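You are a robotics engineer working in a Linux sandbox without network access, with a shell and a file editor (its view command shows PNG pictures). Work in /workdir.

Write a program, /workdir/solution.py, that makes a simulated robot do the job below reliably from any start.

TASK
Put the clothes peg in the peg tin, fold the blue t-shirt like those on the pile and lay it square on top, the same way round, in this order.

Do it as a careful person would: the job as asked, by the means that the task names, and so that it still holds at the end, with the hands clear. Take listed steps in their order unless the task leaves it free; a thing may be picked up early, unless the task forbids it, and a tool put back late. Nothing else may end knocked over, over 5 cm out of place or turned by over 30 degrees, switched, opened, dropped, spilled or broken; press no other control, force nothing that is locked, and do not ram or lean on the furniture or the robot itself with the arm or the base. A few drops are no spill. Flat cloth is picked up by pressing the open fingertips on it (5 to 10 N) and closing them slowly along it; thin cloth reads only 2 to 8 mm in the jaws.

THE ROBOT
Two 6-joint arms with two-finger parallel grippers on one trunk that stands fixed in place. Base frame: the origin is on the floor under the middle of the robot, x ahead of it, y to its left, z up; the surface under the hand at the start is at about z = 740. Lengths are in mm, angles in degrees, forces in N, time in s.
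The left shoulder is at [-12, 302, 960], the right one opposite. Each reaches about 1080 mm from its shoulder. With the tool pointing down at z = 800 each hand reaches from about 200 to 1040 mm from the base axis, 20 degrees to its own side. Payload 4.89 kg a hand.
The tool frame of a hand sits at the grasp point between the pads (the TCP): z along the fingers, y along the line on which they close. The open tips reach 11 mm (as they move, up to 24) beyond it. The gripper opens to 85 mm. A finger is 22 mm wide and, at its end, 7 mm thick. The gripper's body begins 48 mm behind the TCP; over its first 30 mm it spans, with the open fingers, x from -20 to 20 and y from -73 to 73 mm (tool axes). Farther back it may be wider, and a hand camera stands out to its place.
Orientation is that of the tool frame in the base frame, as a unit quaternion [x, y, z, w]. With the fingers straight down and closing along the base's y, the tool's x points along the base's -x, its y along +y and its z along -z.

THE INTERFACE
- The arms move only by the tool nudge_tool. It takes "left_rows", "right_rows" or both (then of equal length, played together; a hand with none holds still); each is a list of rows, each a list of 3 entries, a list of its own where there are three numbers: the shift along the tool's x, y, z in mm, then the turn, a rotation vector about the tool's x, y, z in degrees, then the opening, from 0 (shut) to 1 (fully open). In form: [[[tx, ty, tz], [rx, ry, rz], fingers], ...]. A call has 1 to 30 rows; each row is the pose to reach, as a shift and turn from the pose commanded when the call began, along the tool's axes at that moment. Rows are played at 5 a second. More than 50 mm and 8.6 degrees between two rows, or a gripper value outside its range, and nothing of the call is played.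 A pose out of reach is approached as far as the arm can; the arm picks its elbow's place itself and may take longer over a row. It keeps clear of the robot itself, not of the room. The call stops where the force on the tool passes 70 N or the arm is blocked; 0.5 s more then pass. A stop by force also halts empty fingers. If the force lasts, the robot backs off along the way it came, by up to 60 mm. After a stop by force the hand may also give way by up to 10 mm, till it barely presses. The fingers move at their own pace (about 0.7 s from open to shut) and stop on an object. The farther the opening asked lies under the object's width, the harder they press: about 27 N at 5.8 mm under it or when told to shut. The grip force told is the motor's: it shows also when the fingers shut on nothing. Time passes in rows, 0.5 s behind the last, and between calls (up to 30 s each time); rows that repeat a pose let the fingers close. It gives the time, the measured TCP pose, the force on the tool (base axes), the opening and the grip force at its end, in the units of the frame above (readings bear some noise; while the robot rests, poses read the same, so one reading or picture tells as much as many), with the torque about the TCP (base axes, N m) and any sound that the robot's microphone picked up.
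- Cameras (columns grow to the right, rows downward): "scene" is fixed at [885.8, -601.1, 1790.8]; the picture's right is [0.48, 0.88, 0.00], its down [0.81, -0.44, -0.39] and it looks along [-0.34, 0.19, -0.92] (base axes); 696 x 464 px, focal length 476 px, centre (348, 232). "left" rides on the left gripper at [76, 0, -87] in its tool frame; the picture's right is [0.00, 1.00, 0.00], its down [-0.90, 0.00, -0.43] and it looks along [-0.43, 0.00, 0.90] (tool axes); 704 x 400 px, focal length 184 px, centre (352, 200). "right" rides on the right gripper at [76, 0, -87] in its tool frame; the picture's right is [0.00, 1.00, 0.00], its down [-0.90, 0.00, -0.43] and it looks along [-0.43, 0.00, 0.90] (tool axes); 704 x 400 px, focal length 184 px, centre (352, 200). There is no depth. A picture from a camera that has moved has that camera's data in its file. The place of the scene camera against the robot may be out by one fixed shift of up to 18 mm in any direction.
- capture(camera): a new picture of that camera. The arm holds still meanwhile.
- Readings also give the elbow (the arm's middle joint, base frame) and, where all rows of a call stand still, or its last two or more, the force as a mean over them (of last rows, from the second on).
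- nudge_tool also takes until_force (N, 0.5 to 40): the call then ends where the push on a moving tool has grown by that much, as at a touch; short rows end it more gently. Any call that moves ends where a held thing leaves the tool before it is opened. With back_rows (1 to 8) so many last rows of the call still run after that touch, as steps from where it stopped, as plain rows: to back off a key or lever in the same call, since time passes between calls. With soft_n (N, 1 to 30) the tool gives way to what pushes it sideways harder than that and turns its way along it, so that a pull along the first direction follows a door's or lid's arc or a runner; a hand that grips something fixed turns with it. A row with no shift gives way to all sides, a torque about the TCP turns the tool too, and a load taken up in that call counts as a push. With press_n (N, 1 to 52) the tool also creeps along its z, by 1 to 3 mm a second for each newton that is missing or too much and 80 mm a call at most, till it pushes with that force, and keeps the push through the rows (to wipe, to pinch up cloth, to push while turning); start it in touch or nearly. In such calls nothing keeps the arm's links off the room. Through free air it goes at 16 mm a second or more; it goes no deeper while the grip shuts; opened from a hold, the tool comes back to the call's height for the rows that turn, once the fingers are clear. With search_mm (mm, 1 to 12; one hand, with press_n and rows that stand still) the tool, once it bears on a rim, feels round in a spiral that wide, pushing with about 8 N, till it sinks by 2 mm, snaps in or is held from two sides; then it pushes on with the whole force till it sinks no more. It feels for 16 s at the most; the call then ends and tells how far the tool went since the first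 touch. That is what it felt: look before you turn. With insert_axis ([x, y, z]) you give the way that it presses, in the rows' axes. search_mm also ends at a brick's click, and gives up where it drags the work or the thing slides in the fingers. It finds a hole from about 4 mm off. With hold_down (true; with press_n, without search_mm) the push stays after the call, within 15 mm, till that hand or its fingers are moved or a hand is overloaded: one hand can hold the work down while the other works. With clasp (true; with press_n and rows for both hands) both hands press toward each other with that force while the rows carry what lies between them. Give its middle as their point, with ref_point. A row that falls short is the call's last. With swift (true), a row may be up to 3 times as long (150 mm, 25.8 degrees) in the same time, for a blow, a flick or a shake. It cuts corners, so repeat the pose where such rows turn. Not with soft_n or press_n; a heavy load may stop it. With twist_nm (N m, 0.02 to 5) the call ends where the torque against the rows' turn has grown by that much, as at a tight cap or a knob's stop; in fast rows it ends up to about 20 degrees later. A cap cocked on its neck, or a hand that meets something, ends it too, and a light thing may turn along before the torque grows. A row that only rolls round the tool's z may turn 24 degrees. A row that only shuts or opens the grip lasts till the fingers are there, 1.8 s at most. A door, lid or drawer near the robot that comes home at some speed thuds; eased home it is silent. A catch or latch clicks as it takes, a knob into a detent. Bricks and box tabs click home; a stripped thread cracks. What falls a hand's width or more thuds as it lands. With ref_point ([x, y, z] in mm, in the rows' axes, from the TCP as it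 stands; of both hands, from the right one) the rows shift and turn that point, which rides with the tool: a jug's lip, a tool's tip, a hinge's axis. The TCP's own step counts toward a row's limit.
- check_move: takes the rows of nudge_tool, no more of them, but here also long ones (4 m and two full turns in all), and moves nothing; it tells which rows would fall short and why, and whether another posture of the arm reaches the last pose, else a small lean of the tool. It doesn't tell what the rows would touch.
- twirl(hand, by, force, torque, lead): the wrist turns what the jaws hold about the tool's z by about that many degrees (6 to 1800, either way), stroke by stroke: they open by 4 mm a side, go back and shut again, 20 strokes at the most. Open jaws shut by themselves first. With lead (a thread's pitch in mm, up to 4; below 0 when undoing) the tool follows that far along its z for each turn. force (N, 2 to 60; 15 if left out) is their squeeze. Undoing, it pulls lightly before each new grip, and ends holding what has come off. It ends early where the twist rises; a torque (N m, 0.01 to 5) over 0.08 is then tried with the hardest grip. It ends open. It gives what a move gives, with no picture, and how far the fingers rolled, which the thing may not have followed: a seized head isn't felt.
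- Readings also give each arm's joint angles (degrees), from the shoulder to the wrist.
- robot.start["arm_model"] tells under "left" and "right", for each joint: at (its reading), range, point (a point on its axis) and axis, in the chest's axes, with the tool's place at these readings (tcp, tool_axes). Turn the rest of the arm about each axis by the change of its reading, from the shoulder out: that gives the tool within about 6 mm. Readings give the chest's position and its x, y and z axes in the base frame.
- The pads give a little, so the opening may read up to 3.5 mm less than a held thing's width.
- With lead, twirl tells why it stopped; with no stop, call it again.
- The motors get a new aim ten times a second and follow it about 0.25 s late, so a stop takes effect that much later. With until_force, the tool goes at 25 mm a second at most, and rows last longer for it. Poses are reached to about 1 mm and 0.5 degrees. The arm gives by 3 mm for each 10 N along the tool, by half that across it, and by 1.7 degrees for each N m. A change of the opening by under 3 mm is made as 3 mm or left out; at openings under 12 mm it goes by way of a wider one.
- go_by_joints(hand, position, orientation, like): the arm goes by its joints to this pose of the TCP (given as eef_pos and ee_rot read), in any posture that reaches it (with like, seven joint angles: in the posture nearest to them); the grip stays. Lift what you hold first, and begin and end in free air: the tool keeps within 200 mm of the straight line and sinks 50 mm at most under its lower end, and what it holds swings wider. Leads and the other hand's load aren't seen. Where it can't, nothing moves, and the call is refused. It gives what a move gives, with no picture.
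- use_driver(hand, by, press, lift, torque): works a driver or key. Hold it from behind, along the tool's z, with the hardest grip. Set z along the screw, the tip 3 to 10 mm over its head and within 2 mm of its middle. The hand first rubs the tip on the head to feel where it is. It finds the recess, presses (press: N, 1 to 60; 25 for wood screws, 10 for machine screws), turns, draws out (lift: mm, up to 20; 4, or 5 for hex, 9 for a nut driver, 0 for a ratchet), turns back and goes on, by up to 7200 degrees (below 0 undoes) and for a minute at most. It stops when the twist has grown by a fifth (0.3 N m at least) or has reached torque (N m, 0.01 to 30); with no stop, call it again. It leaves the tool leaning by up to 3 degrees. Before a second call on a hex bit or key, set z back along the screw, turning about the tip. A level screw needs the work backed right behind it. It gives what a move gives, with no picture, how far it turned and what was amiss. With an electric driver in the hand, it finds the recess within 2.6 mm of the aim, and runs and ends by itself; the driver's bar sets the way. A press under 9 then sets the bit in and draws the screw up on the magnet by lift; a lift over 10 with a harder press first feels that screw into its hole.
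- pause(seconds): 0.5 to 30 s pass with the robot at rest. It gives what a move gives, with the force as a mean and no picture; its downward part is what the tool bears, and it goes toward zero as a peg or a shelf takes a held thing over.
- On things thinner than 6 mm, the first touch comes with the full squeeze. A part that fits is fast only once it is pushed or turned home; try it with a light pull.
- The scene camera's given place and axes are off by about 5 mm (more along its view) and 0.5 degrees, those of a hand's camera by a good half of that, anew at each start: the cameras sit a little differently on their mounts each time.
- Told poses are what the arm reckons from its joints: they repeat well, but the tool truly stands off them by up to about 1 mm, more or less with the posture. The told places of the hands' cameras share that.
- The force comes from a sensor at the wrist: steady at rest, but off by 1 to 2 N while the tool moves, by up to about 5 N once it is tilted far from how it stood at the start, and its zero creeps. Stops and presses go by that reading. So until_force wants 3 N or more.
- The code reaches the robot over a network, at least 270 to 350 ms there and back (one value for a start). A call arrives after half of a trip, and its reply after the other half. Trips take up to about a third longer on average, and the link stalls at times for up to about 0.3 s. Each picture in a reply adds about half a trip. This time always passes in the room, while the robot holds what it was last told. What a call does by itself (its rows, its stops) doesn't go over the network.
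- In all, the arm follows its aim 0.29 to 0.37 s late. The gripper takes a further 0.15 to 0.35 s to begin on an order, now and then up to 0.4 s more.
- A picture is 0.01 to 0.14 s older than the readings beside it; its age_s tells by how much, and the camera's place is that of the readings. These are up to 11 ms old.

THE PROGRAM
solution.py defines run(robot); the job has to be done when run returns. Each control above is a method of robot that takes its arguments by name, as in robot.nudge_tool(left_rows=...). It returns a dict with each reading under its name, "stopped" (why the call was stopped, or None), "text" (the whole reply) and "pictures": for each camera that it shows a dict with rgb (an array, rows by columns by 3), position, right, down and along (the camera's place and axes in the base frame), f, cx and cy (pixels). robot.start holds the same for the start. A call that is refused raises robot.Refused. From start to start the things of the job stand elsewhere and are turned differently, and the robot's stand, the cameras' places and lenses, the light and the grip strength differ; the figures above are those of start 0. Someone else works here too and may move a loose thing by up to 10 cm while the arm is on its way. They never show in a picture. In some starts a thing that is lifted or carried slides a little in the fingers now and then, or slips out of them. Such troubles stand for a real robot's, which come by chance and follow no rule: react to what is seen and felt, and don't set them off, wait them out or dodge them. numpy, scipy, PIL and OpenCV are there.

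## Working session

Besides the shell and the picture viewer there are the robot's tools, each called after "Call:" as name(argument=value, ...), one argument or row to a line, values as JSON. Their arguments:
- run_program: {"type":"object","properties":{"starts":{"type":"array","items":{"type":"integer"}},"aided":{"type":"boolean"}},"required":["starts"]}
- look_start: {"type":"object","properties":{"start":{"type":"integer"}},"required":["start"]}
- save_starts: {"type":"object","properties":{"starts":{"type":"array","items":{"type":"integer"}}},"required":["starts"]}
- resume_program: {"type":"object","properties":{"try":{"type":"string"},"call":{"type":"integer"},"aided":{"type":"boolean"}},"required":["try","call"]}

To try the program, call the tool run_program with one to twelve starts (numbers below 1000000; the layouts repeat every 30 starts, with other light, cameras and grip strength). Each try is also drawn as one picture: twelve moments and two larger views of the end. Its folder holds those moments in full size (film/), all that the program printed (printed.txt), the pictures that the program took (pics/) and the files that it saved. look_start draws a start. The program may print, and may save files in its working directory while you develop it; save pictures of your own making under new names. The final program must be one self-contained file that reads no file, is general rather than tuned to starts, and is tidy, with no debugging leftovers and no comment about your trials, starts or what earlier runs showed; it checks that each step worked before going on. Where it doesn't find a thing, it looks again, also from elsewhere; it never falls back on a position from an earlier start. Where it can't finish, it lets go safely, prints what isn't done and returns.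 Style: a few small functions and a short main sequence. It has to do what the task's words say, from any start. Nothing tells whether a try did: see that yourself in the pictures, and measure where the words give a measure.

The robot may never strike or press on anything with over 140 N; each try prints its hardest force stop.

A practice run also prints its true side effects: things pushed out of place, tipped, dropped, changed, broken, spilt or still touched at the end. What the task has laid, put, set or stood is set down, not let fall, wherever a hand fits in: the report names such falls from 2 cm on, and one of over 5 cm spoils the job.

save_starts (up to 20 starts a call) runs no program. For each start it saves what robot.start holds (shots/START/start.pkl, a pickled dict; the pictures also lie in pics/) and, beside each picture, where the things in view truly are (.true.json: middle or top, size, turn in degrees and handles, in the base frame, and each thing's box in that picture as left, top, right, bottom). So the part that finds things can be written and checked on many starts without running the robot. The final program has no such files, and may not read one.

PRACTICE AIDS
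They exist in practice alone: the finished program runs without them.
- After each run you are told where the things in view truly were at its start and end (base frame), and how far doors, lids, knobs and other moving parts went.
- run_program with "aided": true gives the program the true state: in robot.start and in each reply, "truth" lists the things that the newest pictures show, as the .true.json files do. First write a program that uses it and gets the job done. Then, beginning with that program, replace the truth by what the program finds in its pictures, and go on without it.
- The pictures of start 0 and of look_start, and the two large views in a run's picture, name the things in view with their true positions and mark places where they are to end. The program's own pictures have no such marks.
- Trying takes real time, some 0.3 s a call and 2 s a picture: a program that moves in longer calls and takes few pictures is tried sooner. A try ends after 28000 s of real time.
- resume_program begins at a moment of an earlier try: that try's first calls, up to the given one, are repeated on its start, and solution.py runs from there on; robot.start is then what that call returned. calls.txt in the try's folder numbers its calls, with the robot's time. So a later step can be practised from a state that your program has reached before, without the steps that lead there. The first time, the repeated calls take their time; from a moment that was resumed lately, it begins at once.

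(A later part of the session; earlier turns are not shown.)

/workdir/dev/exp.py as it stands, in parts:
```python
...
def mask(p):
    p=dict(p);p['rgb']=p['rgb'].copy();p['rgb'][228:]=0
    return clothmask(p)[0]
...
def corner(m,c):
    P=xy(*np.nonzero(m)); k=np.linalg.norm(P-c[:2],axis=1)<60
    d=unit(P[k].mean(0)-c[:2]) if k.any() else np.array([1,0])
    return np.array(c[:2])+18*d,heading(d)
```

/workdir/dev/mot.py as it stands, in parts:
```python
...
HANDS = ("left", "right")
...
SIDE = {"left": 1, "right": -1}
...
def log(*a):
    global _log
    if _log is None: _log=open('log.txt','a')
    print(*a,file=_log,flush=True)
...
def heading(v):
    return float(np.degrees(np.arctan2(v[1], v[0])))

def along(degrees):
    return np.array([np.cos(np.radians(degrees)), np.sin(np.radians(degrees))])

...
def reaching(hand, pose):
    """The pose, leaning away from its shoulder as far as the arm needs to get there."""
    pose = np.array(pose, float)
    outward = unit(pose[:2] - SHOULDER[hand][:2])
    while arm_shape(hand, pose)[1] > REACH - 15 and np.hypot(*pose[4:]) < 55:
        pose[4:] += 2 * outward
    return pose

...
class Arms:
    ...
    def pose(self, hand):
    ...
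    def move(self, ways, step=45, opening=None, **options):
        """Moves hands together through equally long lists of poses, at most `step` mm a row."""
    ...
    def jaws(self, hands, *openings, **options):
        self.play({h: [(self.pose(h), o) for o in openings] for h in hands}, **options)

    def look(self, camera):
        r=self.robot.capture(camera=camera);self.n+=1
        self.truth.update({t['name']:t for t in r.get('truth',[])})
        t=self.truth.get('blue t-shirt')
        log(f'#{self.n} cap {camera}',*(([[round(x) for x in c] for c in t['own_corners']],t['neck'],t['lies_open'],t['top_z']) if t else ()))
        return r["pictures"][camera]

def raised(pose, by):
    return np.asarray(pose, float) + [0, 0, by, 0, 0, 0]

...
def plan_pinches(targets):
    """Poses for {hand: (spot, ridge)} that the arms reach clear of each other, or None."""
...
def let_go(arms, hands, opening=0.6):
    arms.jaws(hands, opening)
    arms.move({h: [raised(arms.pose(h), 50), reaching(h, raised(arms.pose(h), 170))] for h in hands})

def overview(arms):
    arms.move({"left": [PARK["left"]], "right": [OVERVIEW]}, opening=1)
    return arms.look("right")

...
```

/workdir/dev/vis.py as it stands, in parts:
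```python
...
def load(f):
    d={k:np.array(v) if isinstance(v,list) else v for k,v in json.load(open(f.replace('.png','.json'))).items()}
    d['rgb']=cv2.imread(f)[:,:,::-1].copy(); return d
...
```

View /workdir/dev/m1.png

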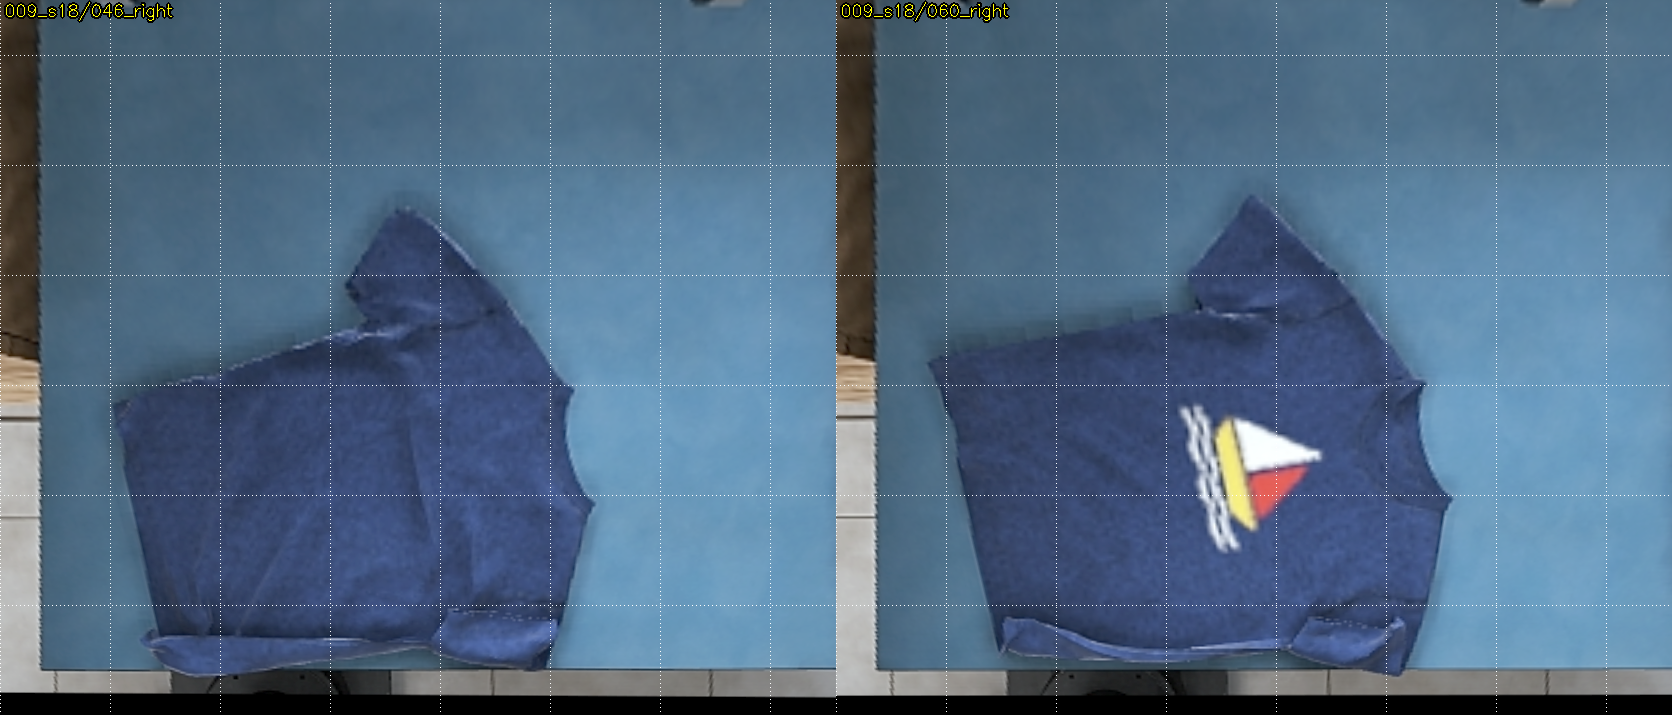

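```bash
cd /workdir; ls; ls dev runs; cat dev/mot.py
```

```text
dev
pics
runs
shots
solution.py
start0
dev:
__pycache__
base.py
exp.py
m1.png
m2.png
mock.py
mont.py
mot.py
show.py
vis.py

runs:
003_start11
004_start0
005_start0
005_start1
005_start2
005_start4
006_start0
006_start1
006_start14
006_start2
006_start3
006_start4
006_start5
006_start6
007_start0
007_start1
007_start14
007_start2
007_start3
007_start4
007_start5
007_start6
008_start0
008_start1
008_start10
008_start13
008_start14
008_start18
008_start2
008_start3
008_start4
008_start5
008_start6
008_start7
009_start18
import time
import cv2
import numpy as np
from scipy.spatial.transform import Rotation

TABLE = 740.0
HANDS = ("left", "right")
SHOULDER = {"left": np.array([60.0, 420.0, 960.0]), "right": np.array([60.0, -420.0, 960.0])}
SIDE = {"left": 1, "right": -1}
DOWN = Rotation.from_quat([0, 1, 0, 0])
YAW_RANGE = {"left": (-150, 100), "right": (-110, 125)}
REACH = 800
PARK = {"left": (420, 130, 1130, 0, 0, 0), "right": (420, -560, 1130, 0, 0, 0)}
OVERVIEW = (620, -280, 1213, 0, 0, 0)
_log=None
def log(*a):
    global _log
    if _log is None: _log=open('log.txt','a')
    print(*a,file=_log,flush=True)
def startno():
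    import re,os
    return int(re.search(r'start(\d+)',os.getcwd()).group(1))

class Setback(Exception):
    """A step did not go as planned."""

def unit(v):
    return np.asarray(v, float) / (np.linalg.norm(v) + 1e-9)

def heading(v):
    return float(np.degrees(np.arctan2(v[1], v[0])))

def along(degrees):
    return np.array([np.cos(np.radians(degrees)), np.sin(np.radians(degrees))])

def rotation(pose):
    lean = Rotation.from_rotvec([pose[5], -pose[4], 0], degrees=True)
    return lean * Rotation.from_euler("z", pose[3], degrees=True) * DOWN

def arm_shape(hand, pose):
    """Balls (x, y, z, radius) that cover an arm, and its length from shoulder to wrist."""
    side_axis, _, axis = rotation(pose).as_matrix().T
    tcp = np.asarray(pose[:3], float)
    wrist3 = tcp - 242 * axis
    out = wrist3 - SHOULDER[hand]
    turn = np.arctan2(out[1], out[0]) + SIDE[hand] * np.arcsin(min(1, 127 / np.hypot(*out[:2])))
    ahead = np.array([np.cos(turn), np.sin(turn), 0])
    across = np.array([-ahead[1], ahead[0], 0])
    wrist2 = wrist3 - 100 * unit(np.cross(axis, across))
    wrist1 = wrist2 + 127 * SIDE[hand] * across
    span = wrist1 - SHOULDER[hand]
    length = np.linalg.norm(span)
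    rise = np.arcsin(span[2] / length) + np.arccos(min(1, (length**2 + 425**2 - 392**2) / (850 * length)))
    elbow = SHOULDER[hand] + 425 * (np.cos(rise) * ahead + [0, 0, np.sin(rise)])
    chain = [(*(tcp - 10 * axis), 25), (*(tcp - 70 * axis), 62), (*(tcp - 140 * axis), 45),
             (*(wrist3 - 20 * axis), 55), (*wrist2, 60), (*wrist1, 55), (*elbow, 60)]
    balls = [np.linspace(a, b, 5) for a, b in zip(chain, chain[1:])]
    return np.vstack(balls + [[(*(tcp + 76 * side_axis - 92 * axis), 32)]]), length

def gap(balls, others):
    apart = np.linalg.norm(balls[:, None, :3] - others[None, :, :3], axis=2)
    return (apart - balls[:, None, 3] - others[None, :, 3]).min()

def reaching(hand, pose):
    """The pose, leaning away from its shoulder as far as the arm needs to get there."""
    pose = np.array(pose, float)
    outward = unit(pose[:2] - SHOULDER[hand][:2])
    while arm_shape(hand, pose)[1] > REACH - 15 and np.hypot(*pose[4:]) < 55:
        pose[4:] += 2 * outward
    return pose

def wrap_yaw(hand, yaw, period=180):
    low, high = YAW_RANGE[hand]
    return [y for y in yaw + period * np.arange(-3, 4) if low <= y <= high]

class Arms:
    def __init__(self, robot):
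        self.robot = robot
        self.state = robot.start
        self.opening = {h: min(1,robot.start[h+'_finger_gap']/85) if robot.start[h+'_gripper_force']<5 else 0 for h in HANDS}
        self.n=0;self.t0=time.time();self.truth={t['name']:t for t in robot.start.get('truth',[])}

    def pose(self, hand):
        turn = Rotation.from_quat(self.state[hand + "_ee_rot"])
        axis = turn.apply([0, 0, 1])
        lean = unit(axis[:2]) * np.degrees(np.arccos(np.clip(-axis[2], -1, 1)))
        level = Rotation.from_rotvec([lean[1], -lean[0], 0], degrees=True).inv() * turn
        middle = np.mean(YAW_RANGE[hand])
        yaw = (heading(level.apply([-1, 0, 0])) - middle + 180) % 360 - 180 + middle
        return np.array([*self.state[hand + "_eef_pos"], yaw, *lean])

    def gap(self, hand):
        return self.state[hand + "_finger_gap"]

    def play(self, paths, **options):
        """Plays equally long lists of (pose, opening); tells why the robot stopped early, if it did."""
        count = len(next(iter(paths.values())))
        for first in range(0, count, 30):
            rows = {}
            for hand, path in paths.items():
                now = self.pose(hand)
                back = rotation(now).inv()
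                rows[hand + "_rows"] = [
                    [back.apply(pose[:3] - now[:3]).tolist(),
                     (back * rotation(pose)).as_rotvec(degrees=True).tolist(), float(opening)]
                    for pose, opening in path[first:first + 30]]
                self.opening[hand] = rows[hand + "_rows"][-1][2]
            self.state = r = self.robot.nudge_tool(**rows, **options)
            self.n+=1;log(f"#{self.n} [{time.time()-self.t0:.0f} t={r['t']:.0f}] {options or ''}",*[f"{h[0]} {self.pose(h).round().astype(int).tolist()} F{r[h+'_force']} g{r[h+'_finger_gap']}/{r[h+'_gripper_force']:.0f}" for h in paths],(r['stopped'] or '')[:80])
            if self.state["stopped"]:
                if "as much as was asked" in self.state["stopped"]:
                    return True
                raise Setback(self.state["stopped"])
            for hand, path in paths.items():
                aim = path[:first + 30][-1][0]
                if "press_n" not in options and np.linalg.norm(self.pose(hand)[:3] - aim[:3]) > 12:
                    log(r['text'][:400])
                    raise Setback(f"the {hand} hand fell short")
        return False

    def move(self, ways, step=45, opening=None, **options):
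        """Moves hands together through equally long lists of poses, at most `step` mm a row."""
        ways = {h: np.vstack([self.pose(h), w]) for h, w in ways.items()}
        paths = {h: [] for h in ways}
        legs = len(next(iter(ways.values()))) - 1
        for leg, size in enumerate(np.broadcast_to(step, legs)):
            change = np.array([w[leg + 1] - w[leg] for w in ways.values()])
            count = max(1, np.linalg.norm(change[:, :3], axis=1).max() / size,
                        np.linalg.norm(change[:, 3:], axis=1).max() / 7.5)
            for hand, way in ways.items():
                jaws = self.opening[hand] if opening is None else opening
                paths[hand] += [(p, jaws) for p in np.linspace(way[leg], way[leg + 1], int(np.ceil(count)) + 1)[1:]]
        return self.play(paths, **options)

    def jaws(self, hands, *openings, **options):
        self.play({h: [(self.pose(h), o) for o in openings] for h in hands}, **options)

    def look(self, camera):
        r=self.robot.capture(camera=camera);self.n+=1
        self.truth.update({t['name']:t for t in r.get('truth',[])})
        t=self.truth.get('blue t-shirt')
        log(f'#{self.n} cap {camera}',*(([[round(x) for x in c] for c in t['own_corners']],t['neck'],t['lies_open'],t['top_z']) if t else ()))
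        return r["pictures"][camera]

def raised(pose, by):
    return np.asarray(pose, float) + [0, 0, by, 0, 0, 0]

def pinch_choices(hand, spot, ridge):
    """(cost, pose, balls) for pinches at a spot that raise a ridge along about that heading."""
    choices = []
    for off in (0, -20, 20, -40, 40, -65, 65, 90):
        for yaw in wrap_yaw(hand, ridge + off):
            for lean in (0, -12, 12, -24, 24, -36):
                height = 24 * np.cos(np.radians(lean)) + 11 * abs(np.sin(np.radians(lean)))
                pose = np.array([*spot, TABLE + height + 2, yaw, *(lean * along(yaw))])
                balls, length = arm_shape(hand, pose)
                if max(length, arm_shape(hand, raised(pose, 70))[1]) < REACH:
                    choices.append((abs(off) + abs(lean) + abs(yaw) / 20, pose, balls))
    return sorted(choices, key=lambda c: c[0])

def plan_pinches(targets):
    """Poses for {hand: (spot, ridge)} that the arms reach clear of each other, or None."""
    choices = {h: pinch_choices(h, *t) for h, t in targets.items()}
    if not all(choices.values()):
        return None
    if len(targets) == 1:
        return {h: c[0][1] for h, c in choices.items()}
    pairs = sorted(((a, b) for a in choices["left"] for b in choices["right"]), key=lambda p: p[0][0] + p[1][0])
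    return next(({"left": a[1], "right": b[1]} for a, b in pairs if gap(a[2], b[2]) > 30), None)

def pinch(arms, poses, opening=0.6):
    arms.move({h: [reaching(h, raised(p, 170)), raised(p, 60), p] for h, p in poses.items()}, step=[45, 45, 30], opening=opening)
    arms.jaws(poses, *np.linspace(opening, 0, 6), 0, press_n=7)
    for hand in poses:
        if arms.gap(hand) < 1.5:
            raise Setback(f"the {hand} hand caught no cloth")

def let_go(arms, hands, opening=0.6):
    arms.jaws(hands, opening)
    arms.move({h: [raised(arms.pose(h), 50), reaching(h, raised(arms.pose(h), 170))] for h in hands})

def overview(arms):
    arms.move({"left": [PARK["left"]], "right": [OVERVIEW]}, opening=1)
    return arms.look("right")

def spread(arms, width, yaws=None, end_x=400, mid_y=-240, hang=450):
    """Lifts the shirt in both hands, pulls it taut and lays it down toward the robot."""
    now = {h: arms.pose(h) for h in HANDS}
    if yaws is None:
        turn = 90 - heading(now["left"][:2] - now["right"][:2])
        yaws = {h: np.clip(now[h][3] + turn, *YAW_RANGE[h]) for h in HANDS}
    def both(x, z, width):
        apart = max(0, 330 - width) / 8
        return {h: reaching(h, (x, mid_y + SIDE[h] * width / 2, z, yaws[h], 0, -SIDE[h] * apart)) for h in HANDS}
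    top = TABLE + hang + 50
    arms.move({h: [reaching(h, raised(now[h], 100)), both(620, top, width)[h]] for h in HANDS})
    arms.move({h: [p] for h, p in both(620, top, width + 200).items()}, step=8, until_force=3)
    width = arms.pose("left")[1] - arms.pose("right")[1] - 12
    log('width',width)
    far = end_x + hang - 10
    way = [both(far, top - 20, width), both(far - 40, top - 120, width), both(end_x + 60, TABLE + 80, width), both(end_x, TABLE + 34, width)]
    arms.move({h: [w[h] for w in way] for h in HANDS}, step=[35, 30, 40, 30])
    let_go(arms, HANDS)

def peg_aided(a):
    a.move({'left':[PARK['left']],'right':[(480,-350,1050,0,0,0)]},opening=0.6)
    for i in range(3):
        pg=a.truth['clothes peg'];yaw=(pg['yaw']+70)%180-70;x,y,_=pg['centre']
        a.move({'right':[(x,y,900,yaw,0,0)]});a.look('right')
        if np.hypot(*(np.array(a.truth['clothes peg']['centre'][:2])-(x,y)))<3: break
    a.move({'right':[(x,y,767,yaw,0,0)]});a.jaws(['right'],0)
    tn=a.truth['peg tin']['centre']
    a.move({'right':[(x,y,950,yaw,0,0),(*tn[:2],950,yaw,0,0),(*tn[:2],772,yaw,0,0)]})
    let_go(a,['right'],0.4)
```

```bash
cd /workdir; cat dev/vis.py dev/exp.py dev/show.py dev/mock.py; cat solution.py; cat runs/008_start0/solution.py
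```

```text
import numpy as np, cv2, json
X0,X1,Y0,Y1=280,1100,-1020,140
def load(f):
    d={k:np.array(v) if isinstance(v,list) else v for k,v in json.load(open(f.replace('.png','.json'))).items()}
    d['rgb']=cv2.imread(f)[:,:,::-1].copy(); return d
def project(p,P):
    d=np.asarray(P,float)-p['position']; z=d@p['along']
    z=np.where(z>1,z,np.nan)
    return np.stack([p['cx']+p['f']*(d@p['right'])/z,p['cy']+p['f']*(d@p['down'])/z],-1)
def topview(p,z=742,res=2.0):
    # image up = +x, image left = +y
    xs=np.arange(X1,X0,-res);ys=np.arange(Y1,Y0,-res)
    G=np.stack(np.broadcast_arrays(xs[:,None],ys[None,:],z),-1)
    uv=np.nan_to_num(project(p,G),nan=-9).astype(np.float32)-0.5
    return cv2.remap(np.ascontiguousarray(p['rgb']),uv[...,0],uv[...,1],cv2.INTER_LINEAR)
def grid(im,res=2.0):
    im=im.copy()
    for x in range(300,1100,100):
        r=int((X1-x)/res); im[r,::4]=255; cv2.putText(im,str(x),(0,r),0,0.35,(255,255,0))
    for y in range(-1000,140,100):
        c=int((Y1-y)/res); im[::4,c]=255; cv2.putText(im,str(y),(c,10),0,0.35,(255,255,0))
    return im
def xy(r,c,res=2.0): return np.stack([X1-np.asarray(r)*res,Y1-np.asarray(c)*res],-1)
def clothmask(p,res=2.0,z=742):
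    im=cv2.GaussianBlur(topview(p,z,res).astype(np.float32),(0,0),1.0)
    R,C=np.mgrid[:im.shape[0],:im.shape[1]]; P=xy(R,C,res)
    area=(P[...,0]>345)&(P[...,0]<1000)&(P[...,1]<62)&(P[...,1]>-660)&(im.sum(-1)>0)
    r,g,b=im[...,0],im[...,1],im[...,2]
    blue=(b-r)/(b+8)>0.2
    h=(g-r)/np.maximum(b-r,1)
    ht=np.percentile(h[area&blue],70)
    m=area&blue&(h<ht*0.62)&(b>22)
    m=cv2.morphologyEx(m.astype(np.uint8),cv2.MORPH_OPEN,np.ones((3,3)))
    n,l,st,_=cv2.connectedComponentsWithStats(m)
    if n<2: return m>0,h,ht
    return l==1+np.argmax(st[1:,4]),h,ht
from mot import *
from vis import *
def mask(p):
    p=dict(p);p['rgb']=p['rgb'].copy();p['rgb'][228:]=0
    return clothmask(p)[0]
def tip(m,d):
    P=xy(*np.nonzero(m)); s=P@d
    k=(s>s.max()-26)&(s<s.max()-12)&(np.linalg.norm(P-P[s.argmax()],axis=1)<40)
    return P[k].mean(0),heading(d)
def corner(m,c):
    P=xy(*np.nonzero(m)); k=np.linalg.norm(P-c[:2],axis=1)<60
    d=unit(P[k].mean(0)-c[:2]) if k.any() else np.array([1,0])
    return np.array(c[:2])+18*d,heading(d)
"""show.py out cols scale mode(top|raw) files..."""
import sys;sys.path.insert(0,'/workdir/dev')
from vis import *;from mont import mont
out,cols,scale,mode=sys.argv[1],int(sys.argv[2]),float(sys.argv[3]),sys.argv[4]
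fs=sys.argv[5:];ims=[]
for f in fs:
    p=load(f)
    if mode=='raw': im=p['rgb']
    else:
        im=grid(topview(p,742,2/scale),2/scale) if mode.endswith('g') else topview(p,742,2/scale)
        k=scale/2
        if mode.startswith('top'): im=im[int(150*k):int(800*k),int(40*k):int(800*k)]
        if mode.startswith('pile'): im=im[int(400*k):int(780*k),int(770*k):int(1120*k)]
    g=np.clip(255*(im/255.)**0.75,0,255).astype(np.uint8)
    ims.append(g[:,:,::-1].copy())
cv2.imwrite(out,mont(ims,cols,scale if mode=='raw' else 1,[f.replace('runs/','').replace('start','s').replace('pics/','').replace('.png','') for f in fs]))
"""kinematic dry run: checks row limits, reach, hand distance. usage: mock.py start [file]"""
import sys,os,pickle,json,runpy,numpy as np
sys.path.insert(0,'/workdir/dev')
from scipy.spatial.transform import Rotation as Rot
from base import stretch
class Refused(Exception): pass
class Mock:
    Refused=Refused
    def __init__(s,n,render=None):
        s.start=pickle.load(open(f'/workdir/shots/{n%30}/start.pkl','rb'))
        T={}
        for c in['scene','left','right']:
            for t in json.load(open(f'/workdir/shots/{n%30}/pics/000_{c}.true.json'))['things']: T[t['name']+str(t['centre'])]=t
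        s.start['truth']=list(T.values());s.st=dict(s.start);s.t=0;s.render=render
    def nudge_tool(s,left_rows=None,right_rows=None,**kw):
        r=dict(s.st)
        if left_rows and right_rows: assert len(left_rows)==len(right_rows)
        for h,rows in(('left',left_rows),('right',right_rows)):
            if not rows: continue
            assert 1<=len(rows)<=30
            json.dumps(rows)
            P=np.array(r[h+'_eef_pos']);R=Rot.from_quat(r[h+'_ee_rot']);p0,r0=P,R;k=3 if kw.get('swift') else 1;worst=0
            if 'until_force' in kw: rows=rows[:max(1,len(rows)//3)]
            for t,rv,g in rows:
                p=P+R.apply(t);q=R*Rot.from_rotvec(rv,degrees=True)
                d=r0.inv()*q;dv=d.as_rotvec(degrees=True)
                assert np.linalg.norm(p-p0)<=50*k and (np.degrees(d.magnitude())<=8.6*k or (np.hypot(*dv[:2])<0.5 and abs(dv[2])<=24)) and 0<=g<=1,(p-p0,dv,g)
                if stretch(h,p,q)>worst: worst=stretch(h,p,q);wp=p
                p0,r0=p,q
            if worst>812: print('REACH',h,wp.round(),round(worst))
            r[h+'_eef_pos']=p.round(1).tolist();r[h+'_ee_rot']=q.as_quat().tolist();r[h+'_finger_gap']=round(max(4,g*85),1);r[h+'_gripper_force']=25 if g==0 else 0
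            n=len(rows)
        s.t+=n*0.2+0.8;r['t']=s.t;r['pictures']={};r["stopped"]="as much as was asked" if "until_force" in kw else None;s.st=r
        return r
    def pause(s,seconds): s.t+=seconds; s.st['t']=s.t; return s.st
    def capture(s,camera):
        s.t+=0.5
        return {'pictures':{camera:s.start['pictures'][camera]},'text':'','stopped':None,'truth':s.start['truth']}
if __name__=='__main__':
    n=int(sys.argv[1]);d=f'/tmp/mock_start{n}';os.makedirs(d,exist_ok=True);os.chdir(d);open('log.txt','w')
    m=Mock(n);runpy.run_path(sys.argv[2] if len(sys.argv)>2 else '/workdir/solution.py')['run'](m);print('time',round(m.t))
import sys; sys.path.insert(0,'/workdir/dev')
from exp import *
def run(robot):
    a=Arms(robot)
    m=mask(a.look('right'))
    C=np.array(a.truth['blue t-shirt']['own_corners'])
    pinch(a,plan_pinches({'left':corner(m,C[0]),'right':corner(m,C[3])}))
    spread(a,280,hang=470,end_x=380)
    m=mask(overview(a));a.look('scene')
    C=np.array(a.truth['blue t-shirt']['own_corners'])
    pinch(a,plan_pinches({'left':corner(m,C[1]),'right':corner(m,C[2])}))
    spread(a,280,hang=470,end_x=380)
    m=mask(overview(a));a.look('scene')
import sys; sys.path.insert(0,'/workdir/dev')
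from mot import *
from vis import *
def mask(p):
    p=dict(p);p['rgb']=p['rgb'].copy();p['rgb'][228:]=0
    return clothmask(p)[0]
def tip(m,d):
    P=xy(*np.nonzero(m)); s=P@d
    k=(s>s.max()-26)&(s<s.max()-12)&(np.linalg.norm(P-P[s.argmax()],axis=1)<40)
    return P[k].mean(0),heading(d)
def corner(m,c):
    P=xy(*np.nonzero(m)); k=np.linalg.norm(P-c[:2],axis=1)<60
    d=unit(P[k].mean(0)-c[:2]) if k.any() else np.array([1,0])
    return np.array(c[:2])+18*d,heading(d)
def diagonal(a,m):
    P=xy(*np.nonzero(m)); c=P.mean(0); d=unit(P[np.linalg.norm(P-c,axis=1).argmax()]-c)
    pinch(a,plan_pinches({'right':tip(m,d)}))
    p=a.pose('right')
    a.move({'right':[raised(p,120),reaching('right',(560,-120,1300,p[3],0,0)),reaching('right',(560,-60,1270,p[3],0,0)),(560,-520,820,p[3],0,0)],
            'left':[PARK['left']]*3+[(500,-60,1100,0,0,0)]})
    m=mask(a.look('left'))
    q=tip(m,np.array([0,1.]))
    pinch(a,plan_pinches({'left':q}))
    spread(a,np.linalg.norm(a.pose('left')[:2]-a.pose('right')[:2])-20,hang=340,end_x=430)
def run(robot):
    a=Arms(robot)
    peg_aided(a)
    n=startno()
    kind=['hem','side','tip'][n%3]
    diag=True
    for i in range(4):
        m=mask(overview(a))
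        t=a.truth['blue t-shirt'];C=np.array(t['own_corners'])
        if t['lies_open']>0.93: break
        try:
            if t['lies_open']<0.45: diagonal(a,m);continue
            dt=cv2.distanceTransform(m.astype(np.uint8),cv2.DIST_L2,3)*2
            depth=[dt[int(np.clip((X1-c[0])/2,0,409)),int(np.clip((Y1-c[1])/2,0,579))]+(99 if np.sort(np.linalg.norm(C-c,axis=1))[1]<35 else 0) for c in C]
            pairs=[(0,1,'hem'),(0,2,'side'),(1,3,'side'),(2,3,'tip')]
            pairs.sort(key=lambda p:max(depth[p[0]],depth[p[1]],15)+(0 if p[2]==kind else 5)+C[list(p[:2]),0].sum()/1000)
            for i,j,k in pairs:
                if C[i,:2]@along(80)<C[j,:2]@along(80): i,j=j,i
                ps=plan_pinches({'left':corner(m,C[i]),'right':corner(m,C[j])})
                if ps: break
            log('PAIR',i,j,k,depth)
            pinch(a,ps)
            spread(a,{'hem':220,'side':290,'tip':370}[k])
        except Setback as e:
            log('SETBACK',e);let_go(a,HANDS,1)
    else: overview(a)
```

```bash
cd /workdir; cat runs/009_start18/log.txt; ls runs/009_start18 runs/009_start18/pics | head -80; python dev/show.py /tmp/a.png 2 2 topg runs/009_start18/pics/046_right.png runs/009_start18/pics/060_right.png; python - <<'E'
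import cv2
print(cv2.imread('/tmp/a.png').shape)
E
```

```text
#1 cap right [[427, -24, 755], [530, -232, 757], [406, -418, 753], [703, -197, 749]] [582.0, -415.0, 749.0] 0.57 784.0
#2 [5 t=73]  l [427, -44, 766, -84, 0, 0] F[0.2, 0.0, 0.4] g50.8/0 r [685, -202, 767, 19, 0, 0] F[0.3, 0.8, 0.5] g51.2/0 
#3 [24 t=77] {'press_n': 7} l [427, -44, 764, -84, 0, 0] F[-0.9, 2.3, 7.9] g4.3/21 r [685, -202, 766, 19, 0, 0] F[-1.0, 0.0, 6.6] g4.1/14 
#4 [41 t=81]  l [618, -99, 1257, -143, 9, -14] F[-0.1, 0.1, -0.9] g4.3/20 r [622, -383, 1256, -40, 0, 6] F[0.6, 0.2, -0.7] g4.1/13 
#5 [52 t=84] {'until_force': 3} l [619, -67, 1258, -142, 7, -11] F[0.7, -2.2, 0.0] g4.3/20 r [621, -415, 1258, -40, 0, 5] F[-0.1, 2.5, 0.2] g4.1/13 stopped in row 6 (left hand): the force on the tool changed by as much as was as
width 335.59999999999997
#6 [92 t=90]  l [378, -68, 774, -143, 0, 0] F[0.0, -2.5, 0.4] g4.3/21 r [382, -411, 773, -40, 0, -1] F[0.7, 2.6, 0.8] g4.1/13 
#7 [102 t=92]  l [379, -66, 775, -142, 0, 1] F[0.3, 1.2, 0.8] g51.2/0 r [382, -412, 773, -40, 0, 0] F[0.0, -0.1, 0.1] g51.2/0 
#8 [108 t=94]  l [378, -66, 944, -142, 0, 0] F[-0.1, 0.6, -0.2] g51.2/0 r [382, -411, 943, -40, 0, 0] F[-0.4, 0.1, -0.3] g51.2/0 
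#9 [111 t=99]  l [421, 129, 1130, 0, 0, 0] F[0.2, 0.4, 0.0] g85.3/0 r [620, -280, 1213, 0, 0, 0] F[0.2, -0.2, -0.3] g85.3/0 
#10 cap right [[384, -48, 767], [581, -8, 747], [755, -273, 743], [379, -403, 759]] [541.0, -417.0, 742.0] 0.81 779.0
#11 cap scene [[384, -48, 767], [581, -8, 747], [755, -273, 743], [379, -403, 759]] [541.0, -417.0, 742.0] 0.81 779.0
#12 [116 t=103]  l [572, -22, 765, 60, 0, 0] F[0.4, 0.0, 0.5] g51.2/0 r [737, -272, 766, 1, 0, 0] F[0.0, 0.1, 0.1] g50.8/0 
#13 [157 t=113] {'press_n': 7} l [573, -22, 766, 60, 0, 0] F[-1.2, 2.0, 8.2] g3.6/6 r [737, -272, 766, 1, 0, 0] F[-0.9, 0.2, 6.4] g4.1/21 
#14 [173 t=116]  l [621, -100, 1256, 27, 9, -14] F[-0.4, 0.1, -1.0] g3.6/6 r [618, -379, 1257, -32, 0, 6] F[-0.1, 0.3, -1.1] g4.1/20 
#15 [185 t=119] {'until_force': 3} l [621, -59, 1258, 27, 6, -9] F[0.0, -2.6, -0.1] g4.1/6 r [619, -420, 1258, -32, 0, 4] F[-0.1, 2.6, 0.2] g4.1/20 stopped in row 7 (left hand): the force on the tool changed by as much as was as
width 348.8
#16 [216 t=126]  l [379, -62, 774, 27, 0, 0] F[0.8, -3.0, 0.3] g4.1/6 r [378, -418, 774, -32, 0, 0] F[0.3, 2.8, 0.6] g4.1/21 
#17 [225 t=128]  l [380, -62, 774, 27, 0, 0] F[0.9, -0.4, 0.0] g51.2/0 r [379, -419, 775, -32, 0, 0] F[0.0, -0.2, 0.1] g51.7/0 
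#18 [230 t=130]  l [379, -62, 944, 27, 0, 0] F[1.0, 0.6, -0.2] g51.2/0 r [379, -418, 944, -32, 0, 0] F[-0.7, 0.2, -0.3] g51.7/0 
#19 [231 t=132]  l [419, 129, 1130, 0, 0, 0] F[0.8, 0.0, -0.3] g85.3/0 r [621, -279, 1212, 0, 0, 0] F[-0.6, 0.4, -0.2] g85.3/0 
#20 cap right [[612, 8, 742], [390, -60, 750], [385, -413, 757], [763, -289, 741]] [543.0, -434.0, 742.0] 0.89 768.0
#21 cap scene [[612, 8, 742], [390, -60, 750], [385, -413, 757], [763, -289, 741]] [543.0, -434.0, 742.0] 0.89 768.0
runs/009_start18:
calls.txt
film
film.png
log.txt
pics
printed.txt
solution.py

runs/009_start18/pics:
033_right.json
033_right.png
046_right.json
046_right.png
047_scene.json
047_scene.png
060_right.json
060_right.png
061_scene.json
061_scene.png
(650, 1520, 3)
```

View /tmp/a.png

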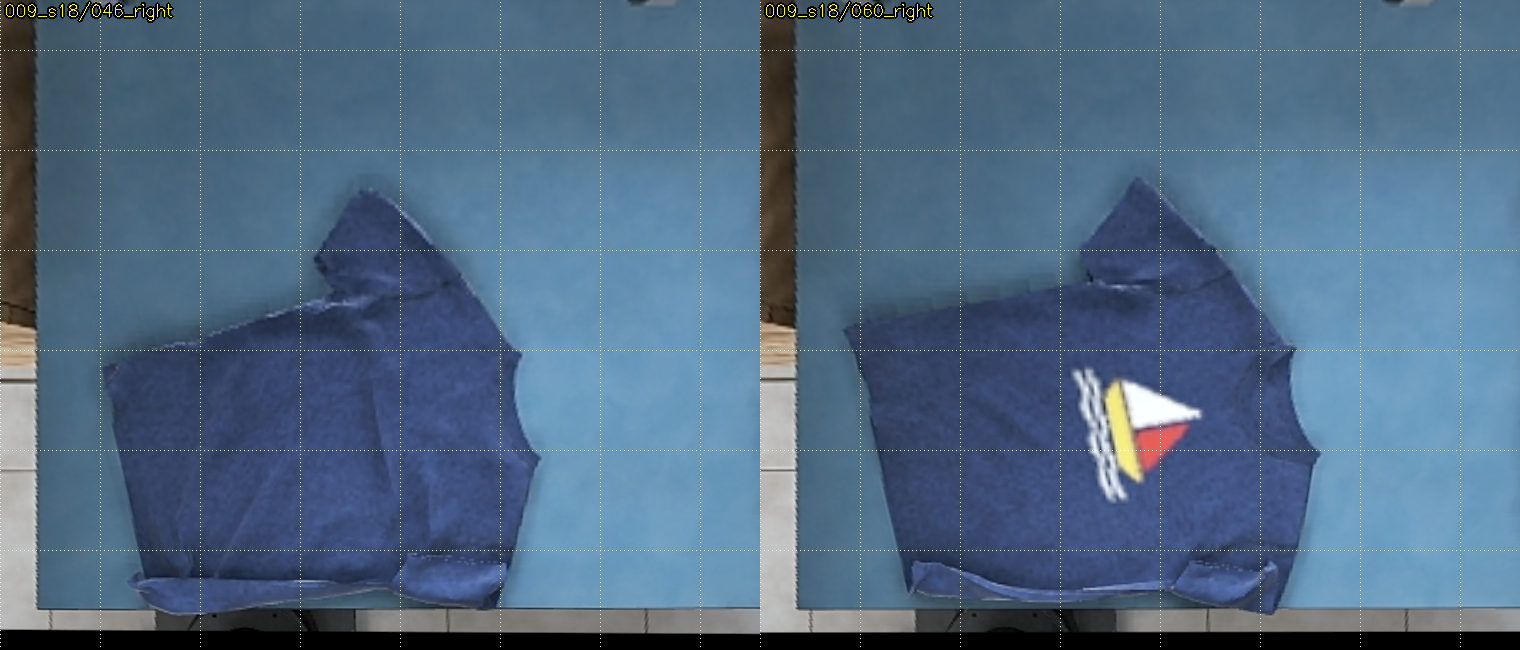

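View /workdir/start0/pics/000_scene.png

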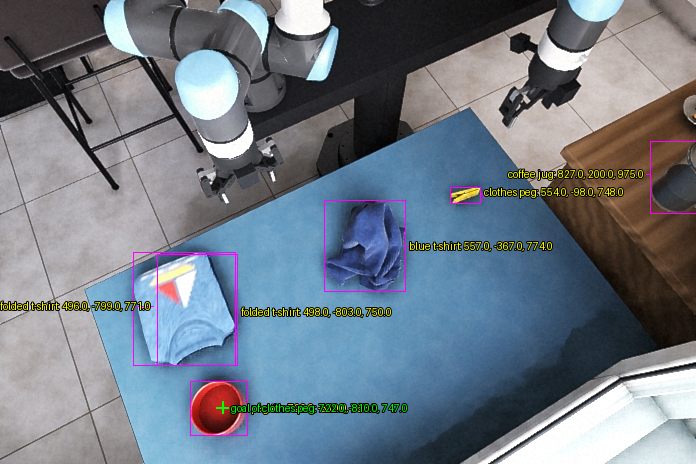

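```bash
cd /workdir; cut -c1-150 runs/009_start18/calls.txt | tail -26; cat shots/0/pics/000_scene.true.json | python -c "
import json,sys
for t in json.load(sys.stdin)['things']:
    if 'shirt' in t['name']: print(t)"; cat dev/mont.py
```

```text
18 55.8 s nudge_tool
19 60.8 s nudge_tool
20 62.8 s nudge_tool
21 64.7 s nudge_tool
22 68.3 s nudge_tool
23 68.6 s capture
24 73.2 s nudge_tool
25 77.3 s nudge_tool
26 80.9 s nudge_tool
27 83.5 s nudge_tool
28 89.8 s nudge_tool
29 92.0 s nudge_tool
30 94.0 s nudge_tool
31 98.7 s nudge_tool
32 99.0 s capture
33 99.5 s capture
34 103.4 s nudge_tool
35 112.8 s nudge_tool
36 116.3 s nudge_tool
37 119.3 s nudge_tool
38 125.7 s nudge_tool
39 127.6 s nudge_tool
40 129.6 s nudge_tool
41 132.4 s nudge_tool
42 132.7 s capture
43 133.2 s capture
{'name': 'blue t-shirt', 'centre': [557.0, -367.0, 774.0], 'corners': [[564.0, -487.0, 751.0], [663.0, -396.0, 742.0], [559.0, -274.0, 747.0], [454.0, -358.0, 747.0]], 'top_z': 857.0, 'own_corners': [[565.0, -323.0, 741.0], [585.0, -374.0, 742.0], [568.0, -483.0, 741.0], [500.0, -327.0, 741.0]], 'lies_open': 0.18, 'neck': [557.0, -396.0, 796.0], 'box': [324, 200, 405, 291]}
{'name': 'folded t-shirt', 'centre': [496.0, -799.0, 771.0], 'size': [189.0, 229.0, 21.0], 'yaw': -95.0, 'tilt': 0, 'foot_top_z': [761.0, 782.0], 'box': [133, 252, 235, 365]}
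{'name': 'folded t-shirt', 'centre': [498.0, -803.0, 750.0], 'size': [189.0, 229.0, 21.0], 'yaw': -96.0, 'tilt': 0, 'foot_top_z': [738.0, 762.0], 'box': [157, 254, 237, 365]}
import cv2, numpy as np, sys
def mont(ims, cols, scale=1.0, labels=None):
    out=[]
    for i,im in enumerate(ims):
        if isinstance(im,str): im=cv2.imread(im)
        im=cv2.resize(im,None,fx=scale,fy=scale,interpolation=cv2.INTER_AREA if scale<1 else cv2.INTER_CUBIC)
        if im.ndim==2: im=cv2.cvtColor(im,cv2.COLOR_GRAY2BGR)
        if labels: 
            cv2.putText(im,str(labels[i]),(4,16),0,0.55,(0,0,0),3);cv2.putText(im,str(labels[i]),(4,16),0,0.55,(0,255,255),1)
        out.append(im)
    h=max(i.shape[0] for i in out);w=max(i.shape[1] for i in out)
    rows=(len(out)+cols-1)//cols
    M=np.zeros((rows*h,cols*w,3),np.uint8)
    for i,im in enumerate(out):
        M[i//cols*h:i//cols*h+im.shape[0],i%cols*w:i%cols*w+im.shape[1]]=im
    return M
if __name__=='__main__':
    out,cols,scale=sys.argv[1],int(sys.argv[2]),float(sys.argv[3])
    fs=sys.argv[4:]
    cv2.imwrite(out,mont(fs,cols,scale,['/'.join(f.split('/')[-3:]).replace('pics/','').replace('.png','') for f in fs]))
```

```bash
cd /workdir; cat > solution.py <<'E'
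import sys; sys.path.insert(0,'/workdir/dev')
from exp import *
def run(robot):
    a=Arms(robot)
    m=mask(a.look('right'))
    C=np.array(a.truth['blue t-shirt']['own_corners'])
    C=C[np.argsort(-C[:,0])[:2]];C=C[np.argsort(-C[:,1])]
    ps=plan_pinches({'left':corner(m,C[0]),'right':corner(m,C[1])})
    a.move({h: [reaching(h, raised(p, 170)), raised(p, 60), p] for h, p in ps.items()}, step=[45, 45, 30], opening=0.5)
    a.jaws(ps,0.5,0.25,0,0,press_n=7)
    now={h:a.pose(h) for h in HANDS}
    d=now['left'][:2]-now['right'][:2];w=np.linalg.norm(d)
    ang=90-16.5
    yaws={h:now[h][3]+ang-heading(d) for h in HANDS}
    def both(x,z,w): return {h:reaching(h,(*(np.array([x,-150])+SIDE[h]*w/2*along(ang)),z,yaws[h],0,0)) for h in HANDS}
    def go(ws,**k): return a.move({h:[q[h] for q in ws] for h in HANDS},**k)
    go([{h:reaching(h,raised(now[h],100)) for h in HANDS},both(640,1230,w-20)])
    a.look('scene')
    go([both(640,1230,w+150)],step=8,until_force=3)
    w=np.linalg.norm(a.pose('left')[:2]-a.pose('right')[:2])-20;log('w',w)
    go([both(860,1220,w),both(840,1130,w),both(470,810,w),both(410,778,w)],step=[35,30,35,25])
    a.look('scene');a.look('left');a.look('right')
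    let_go(a,HANDS,0.4)
    m=mask(overview(a))
E
python dev/mock.py 18
```

```text
Traceback (most recent call last):
  File "/workdir/dev/mock.py", line 41, in <module>
    m=Mock(n);runpy.run_path(sys.argv[2] if len(sys.argv)>2 else '/workdir/solution.py')['run'](m);print('time',round(m.t))
              ~~~~~~~~~~~~~~~~~~~~~~~~~~~~~~~~~~~~~~~~~~~~~~~~~~~~~~~~~~~~~~~~~~~~~~~~~~~~~~~~~^^^
  File "/workdir/solution.py", line 9, in run
    a.move({h: [reaching(h, raised(p, 170)), raised(p, 60), p] for h, p in ps.items()}, step=[45, 45, 30], opening=0.5)
                                                                           ^^^^^^^^
AttributeError: 'NoneType' object has no attribute 'items'
```

Call:
resume_program(
  try="009_start18",
  call=41,
  aided=true,
)

```text
start 18: the program ran to its end; ended at 163 s after 14 calls; force stops 0; side effects: none; picture: runs/010_start18/film.png
truly, at the start (base frame, mm): clothes peg middle [522.0, -123.0, 748.0], turned -88.0 degrees; peg tin middle [721.0, -736.0, 765.0], turned -85.0 degrees; blue t-shirt middle [558.0, -393.0, 774.0], its own corners (two of the hem, then the upper outer ends) [[551.0, -437.0, 741.0], [531.0, -386.0, 742.0], [548.0, -278.0, 741.0], [616.0, -433.0, 741.0]], the middle of its top edge [559.0, -364.0, 796.0], 18% lying open; folded t-shirt middle [502.0, -777.0, 771.0], turned -92.0 degrees; folded t-shirt middle [504.0, -778.0, 750.0], turned -93.0 degrees; coffee jug middle [827.0, 200.0, 975.0], turned 0.0 degrees
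truly, at the end (base frame, mm): clothes peg middle [719.0, -740.0, 752.0], turned -88.0 degrees; peg tin middle [721.0, -736.0, 765.0], turned -85.0 degrees; blue t-shirt middle [538.0, -186.0, 746.0], its own corners (two of the hem, then the upper outer ends) [[447.0, 17.0, 755.0], [684.0, 26.0, 744.0], [757.0, -244.0, 741.0], [374.0, -323.0, 770.0]], the middle of its top edge [544.0, -373.0, 742.0], 87% lying open; coffee jug middle [827.0, 200.0, 975.0], turned 0.0 degrees; tablet dish middle [690.0, 395.0, 910.0], turned 180.0 degrees
truly, parts that move: radio tuning knob turns from 0 (shut) to 270 (open) degrees: 0 at the start, 0 to 0 on the way, 0 at the end; radio volume knob turns from 0 (shut) to 270 (open) degrees: 0 at the start, 0 to 0 on the way, 0 at the end; right buffet top drawer slides from 0 (shut) to 290 (open) mm: 0 at the start, 0 to 0 on the way, 0 at the end
```

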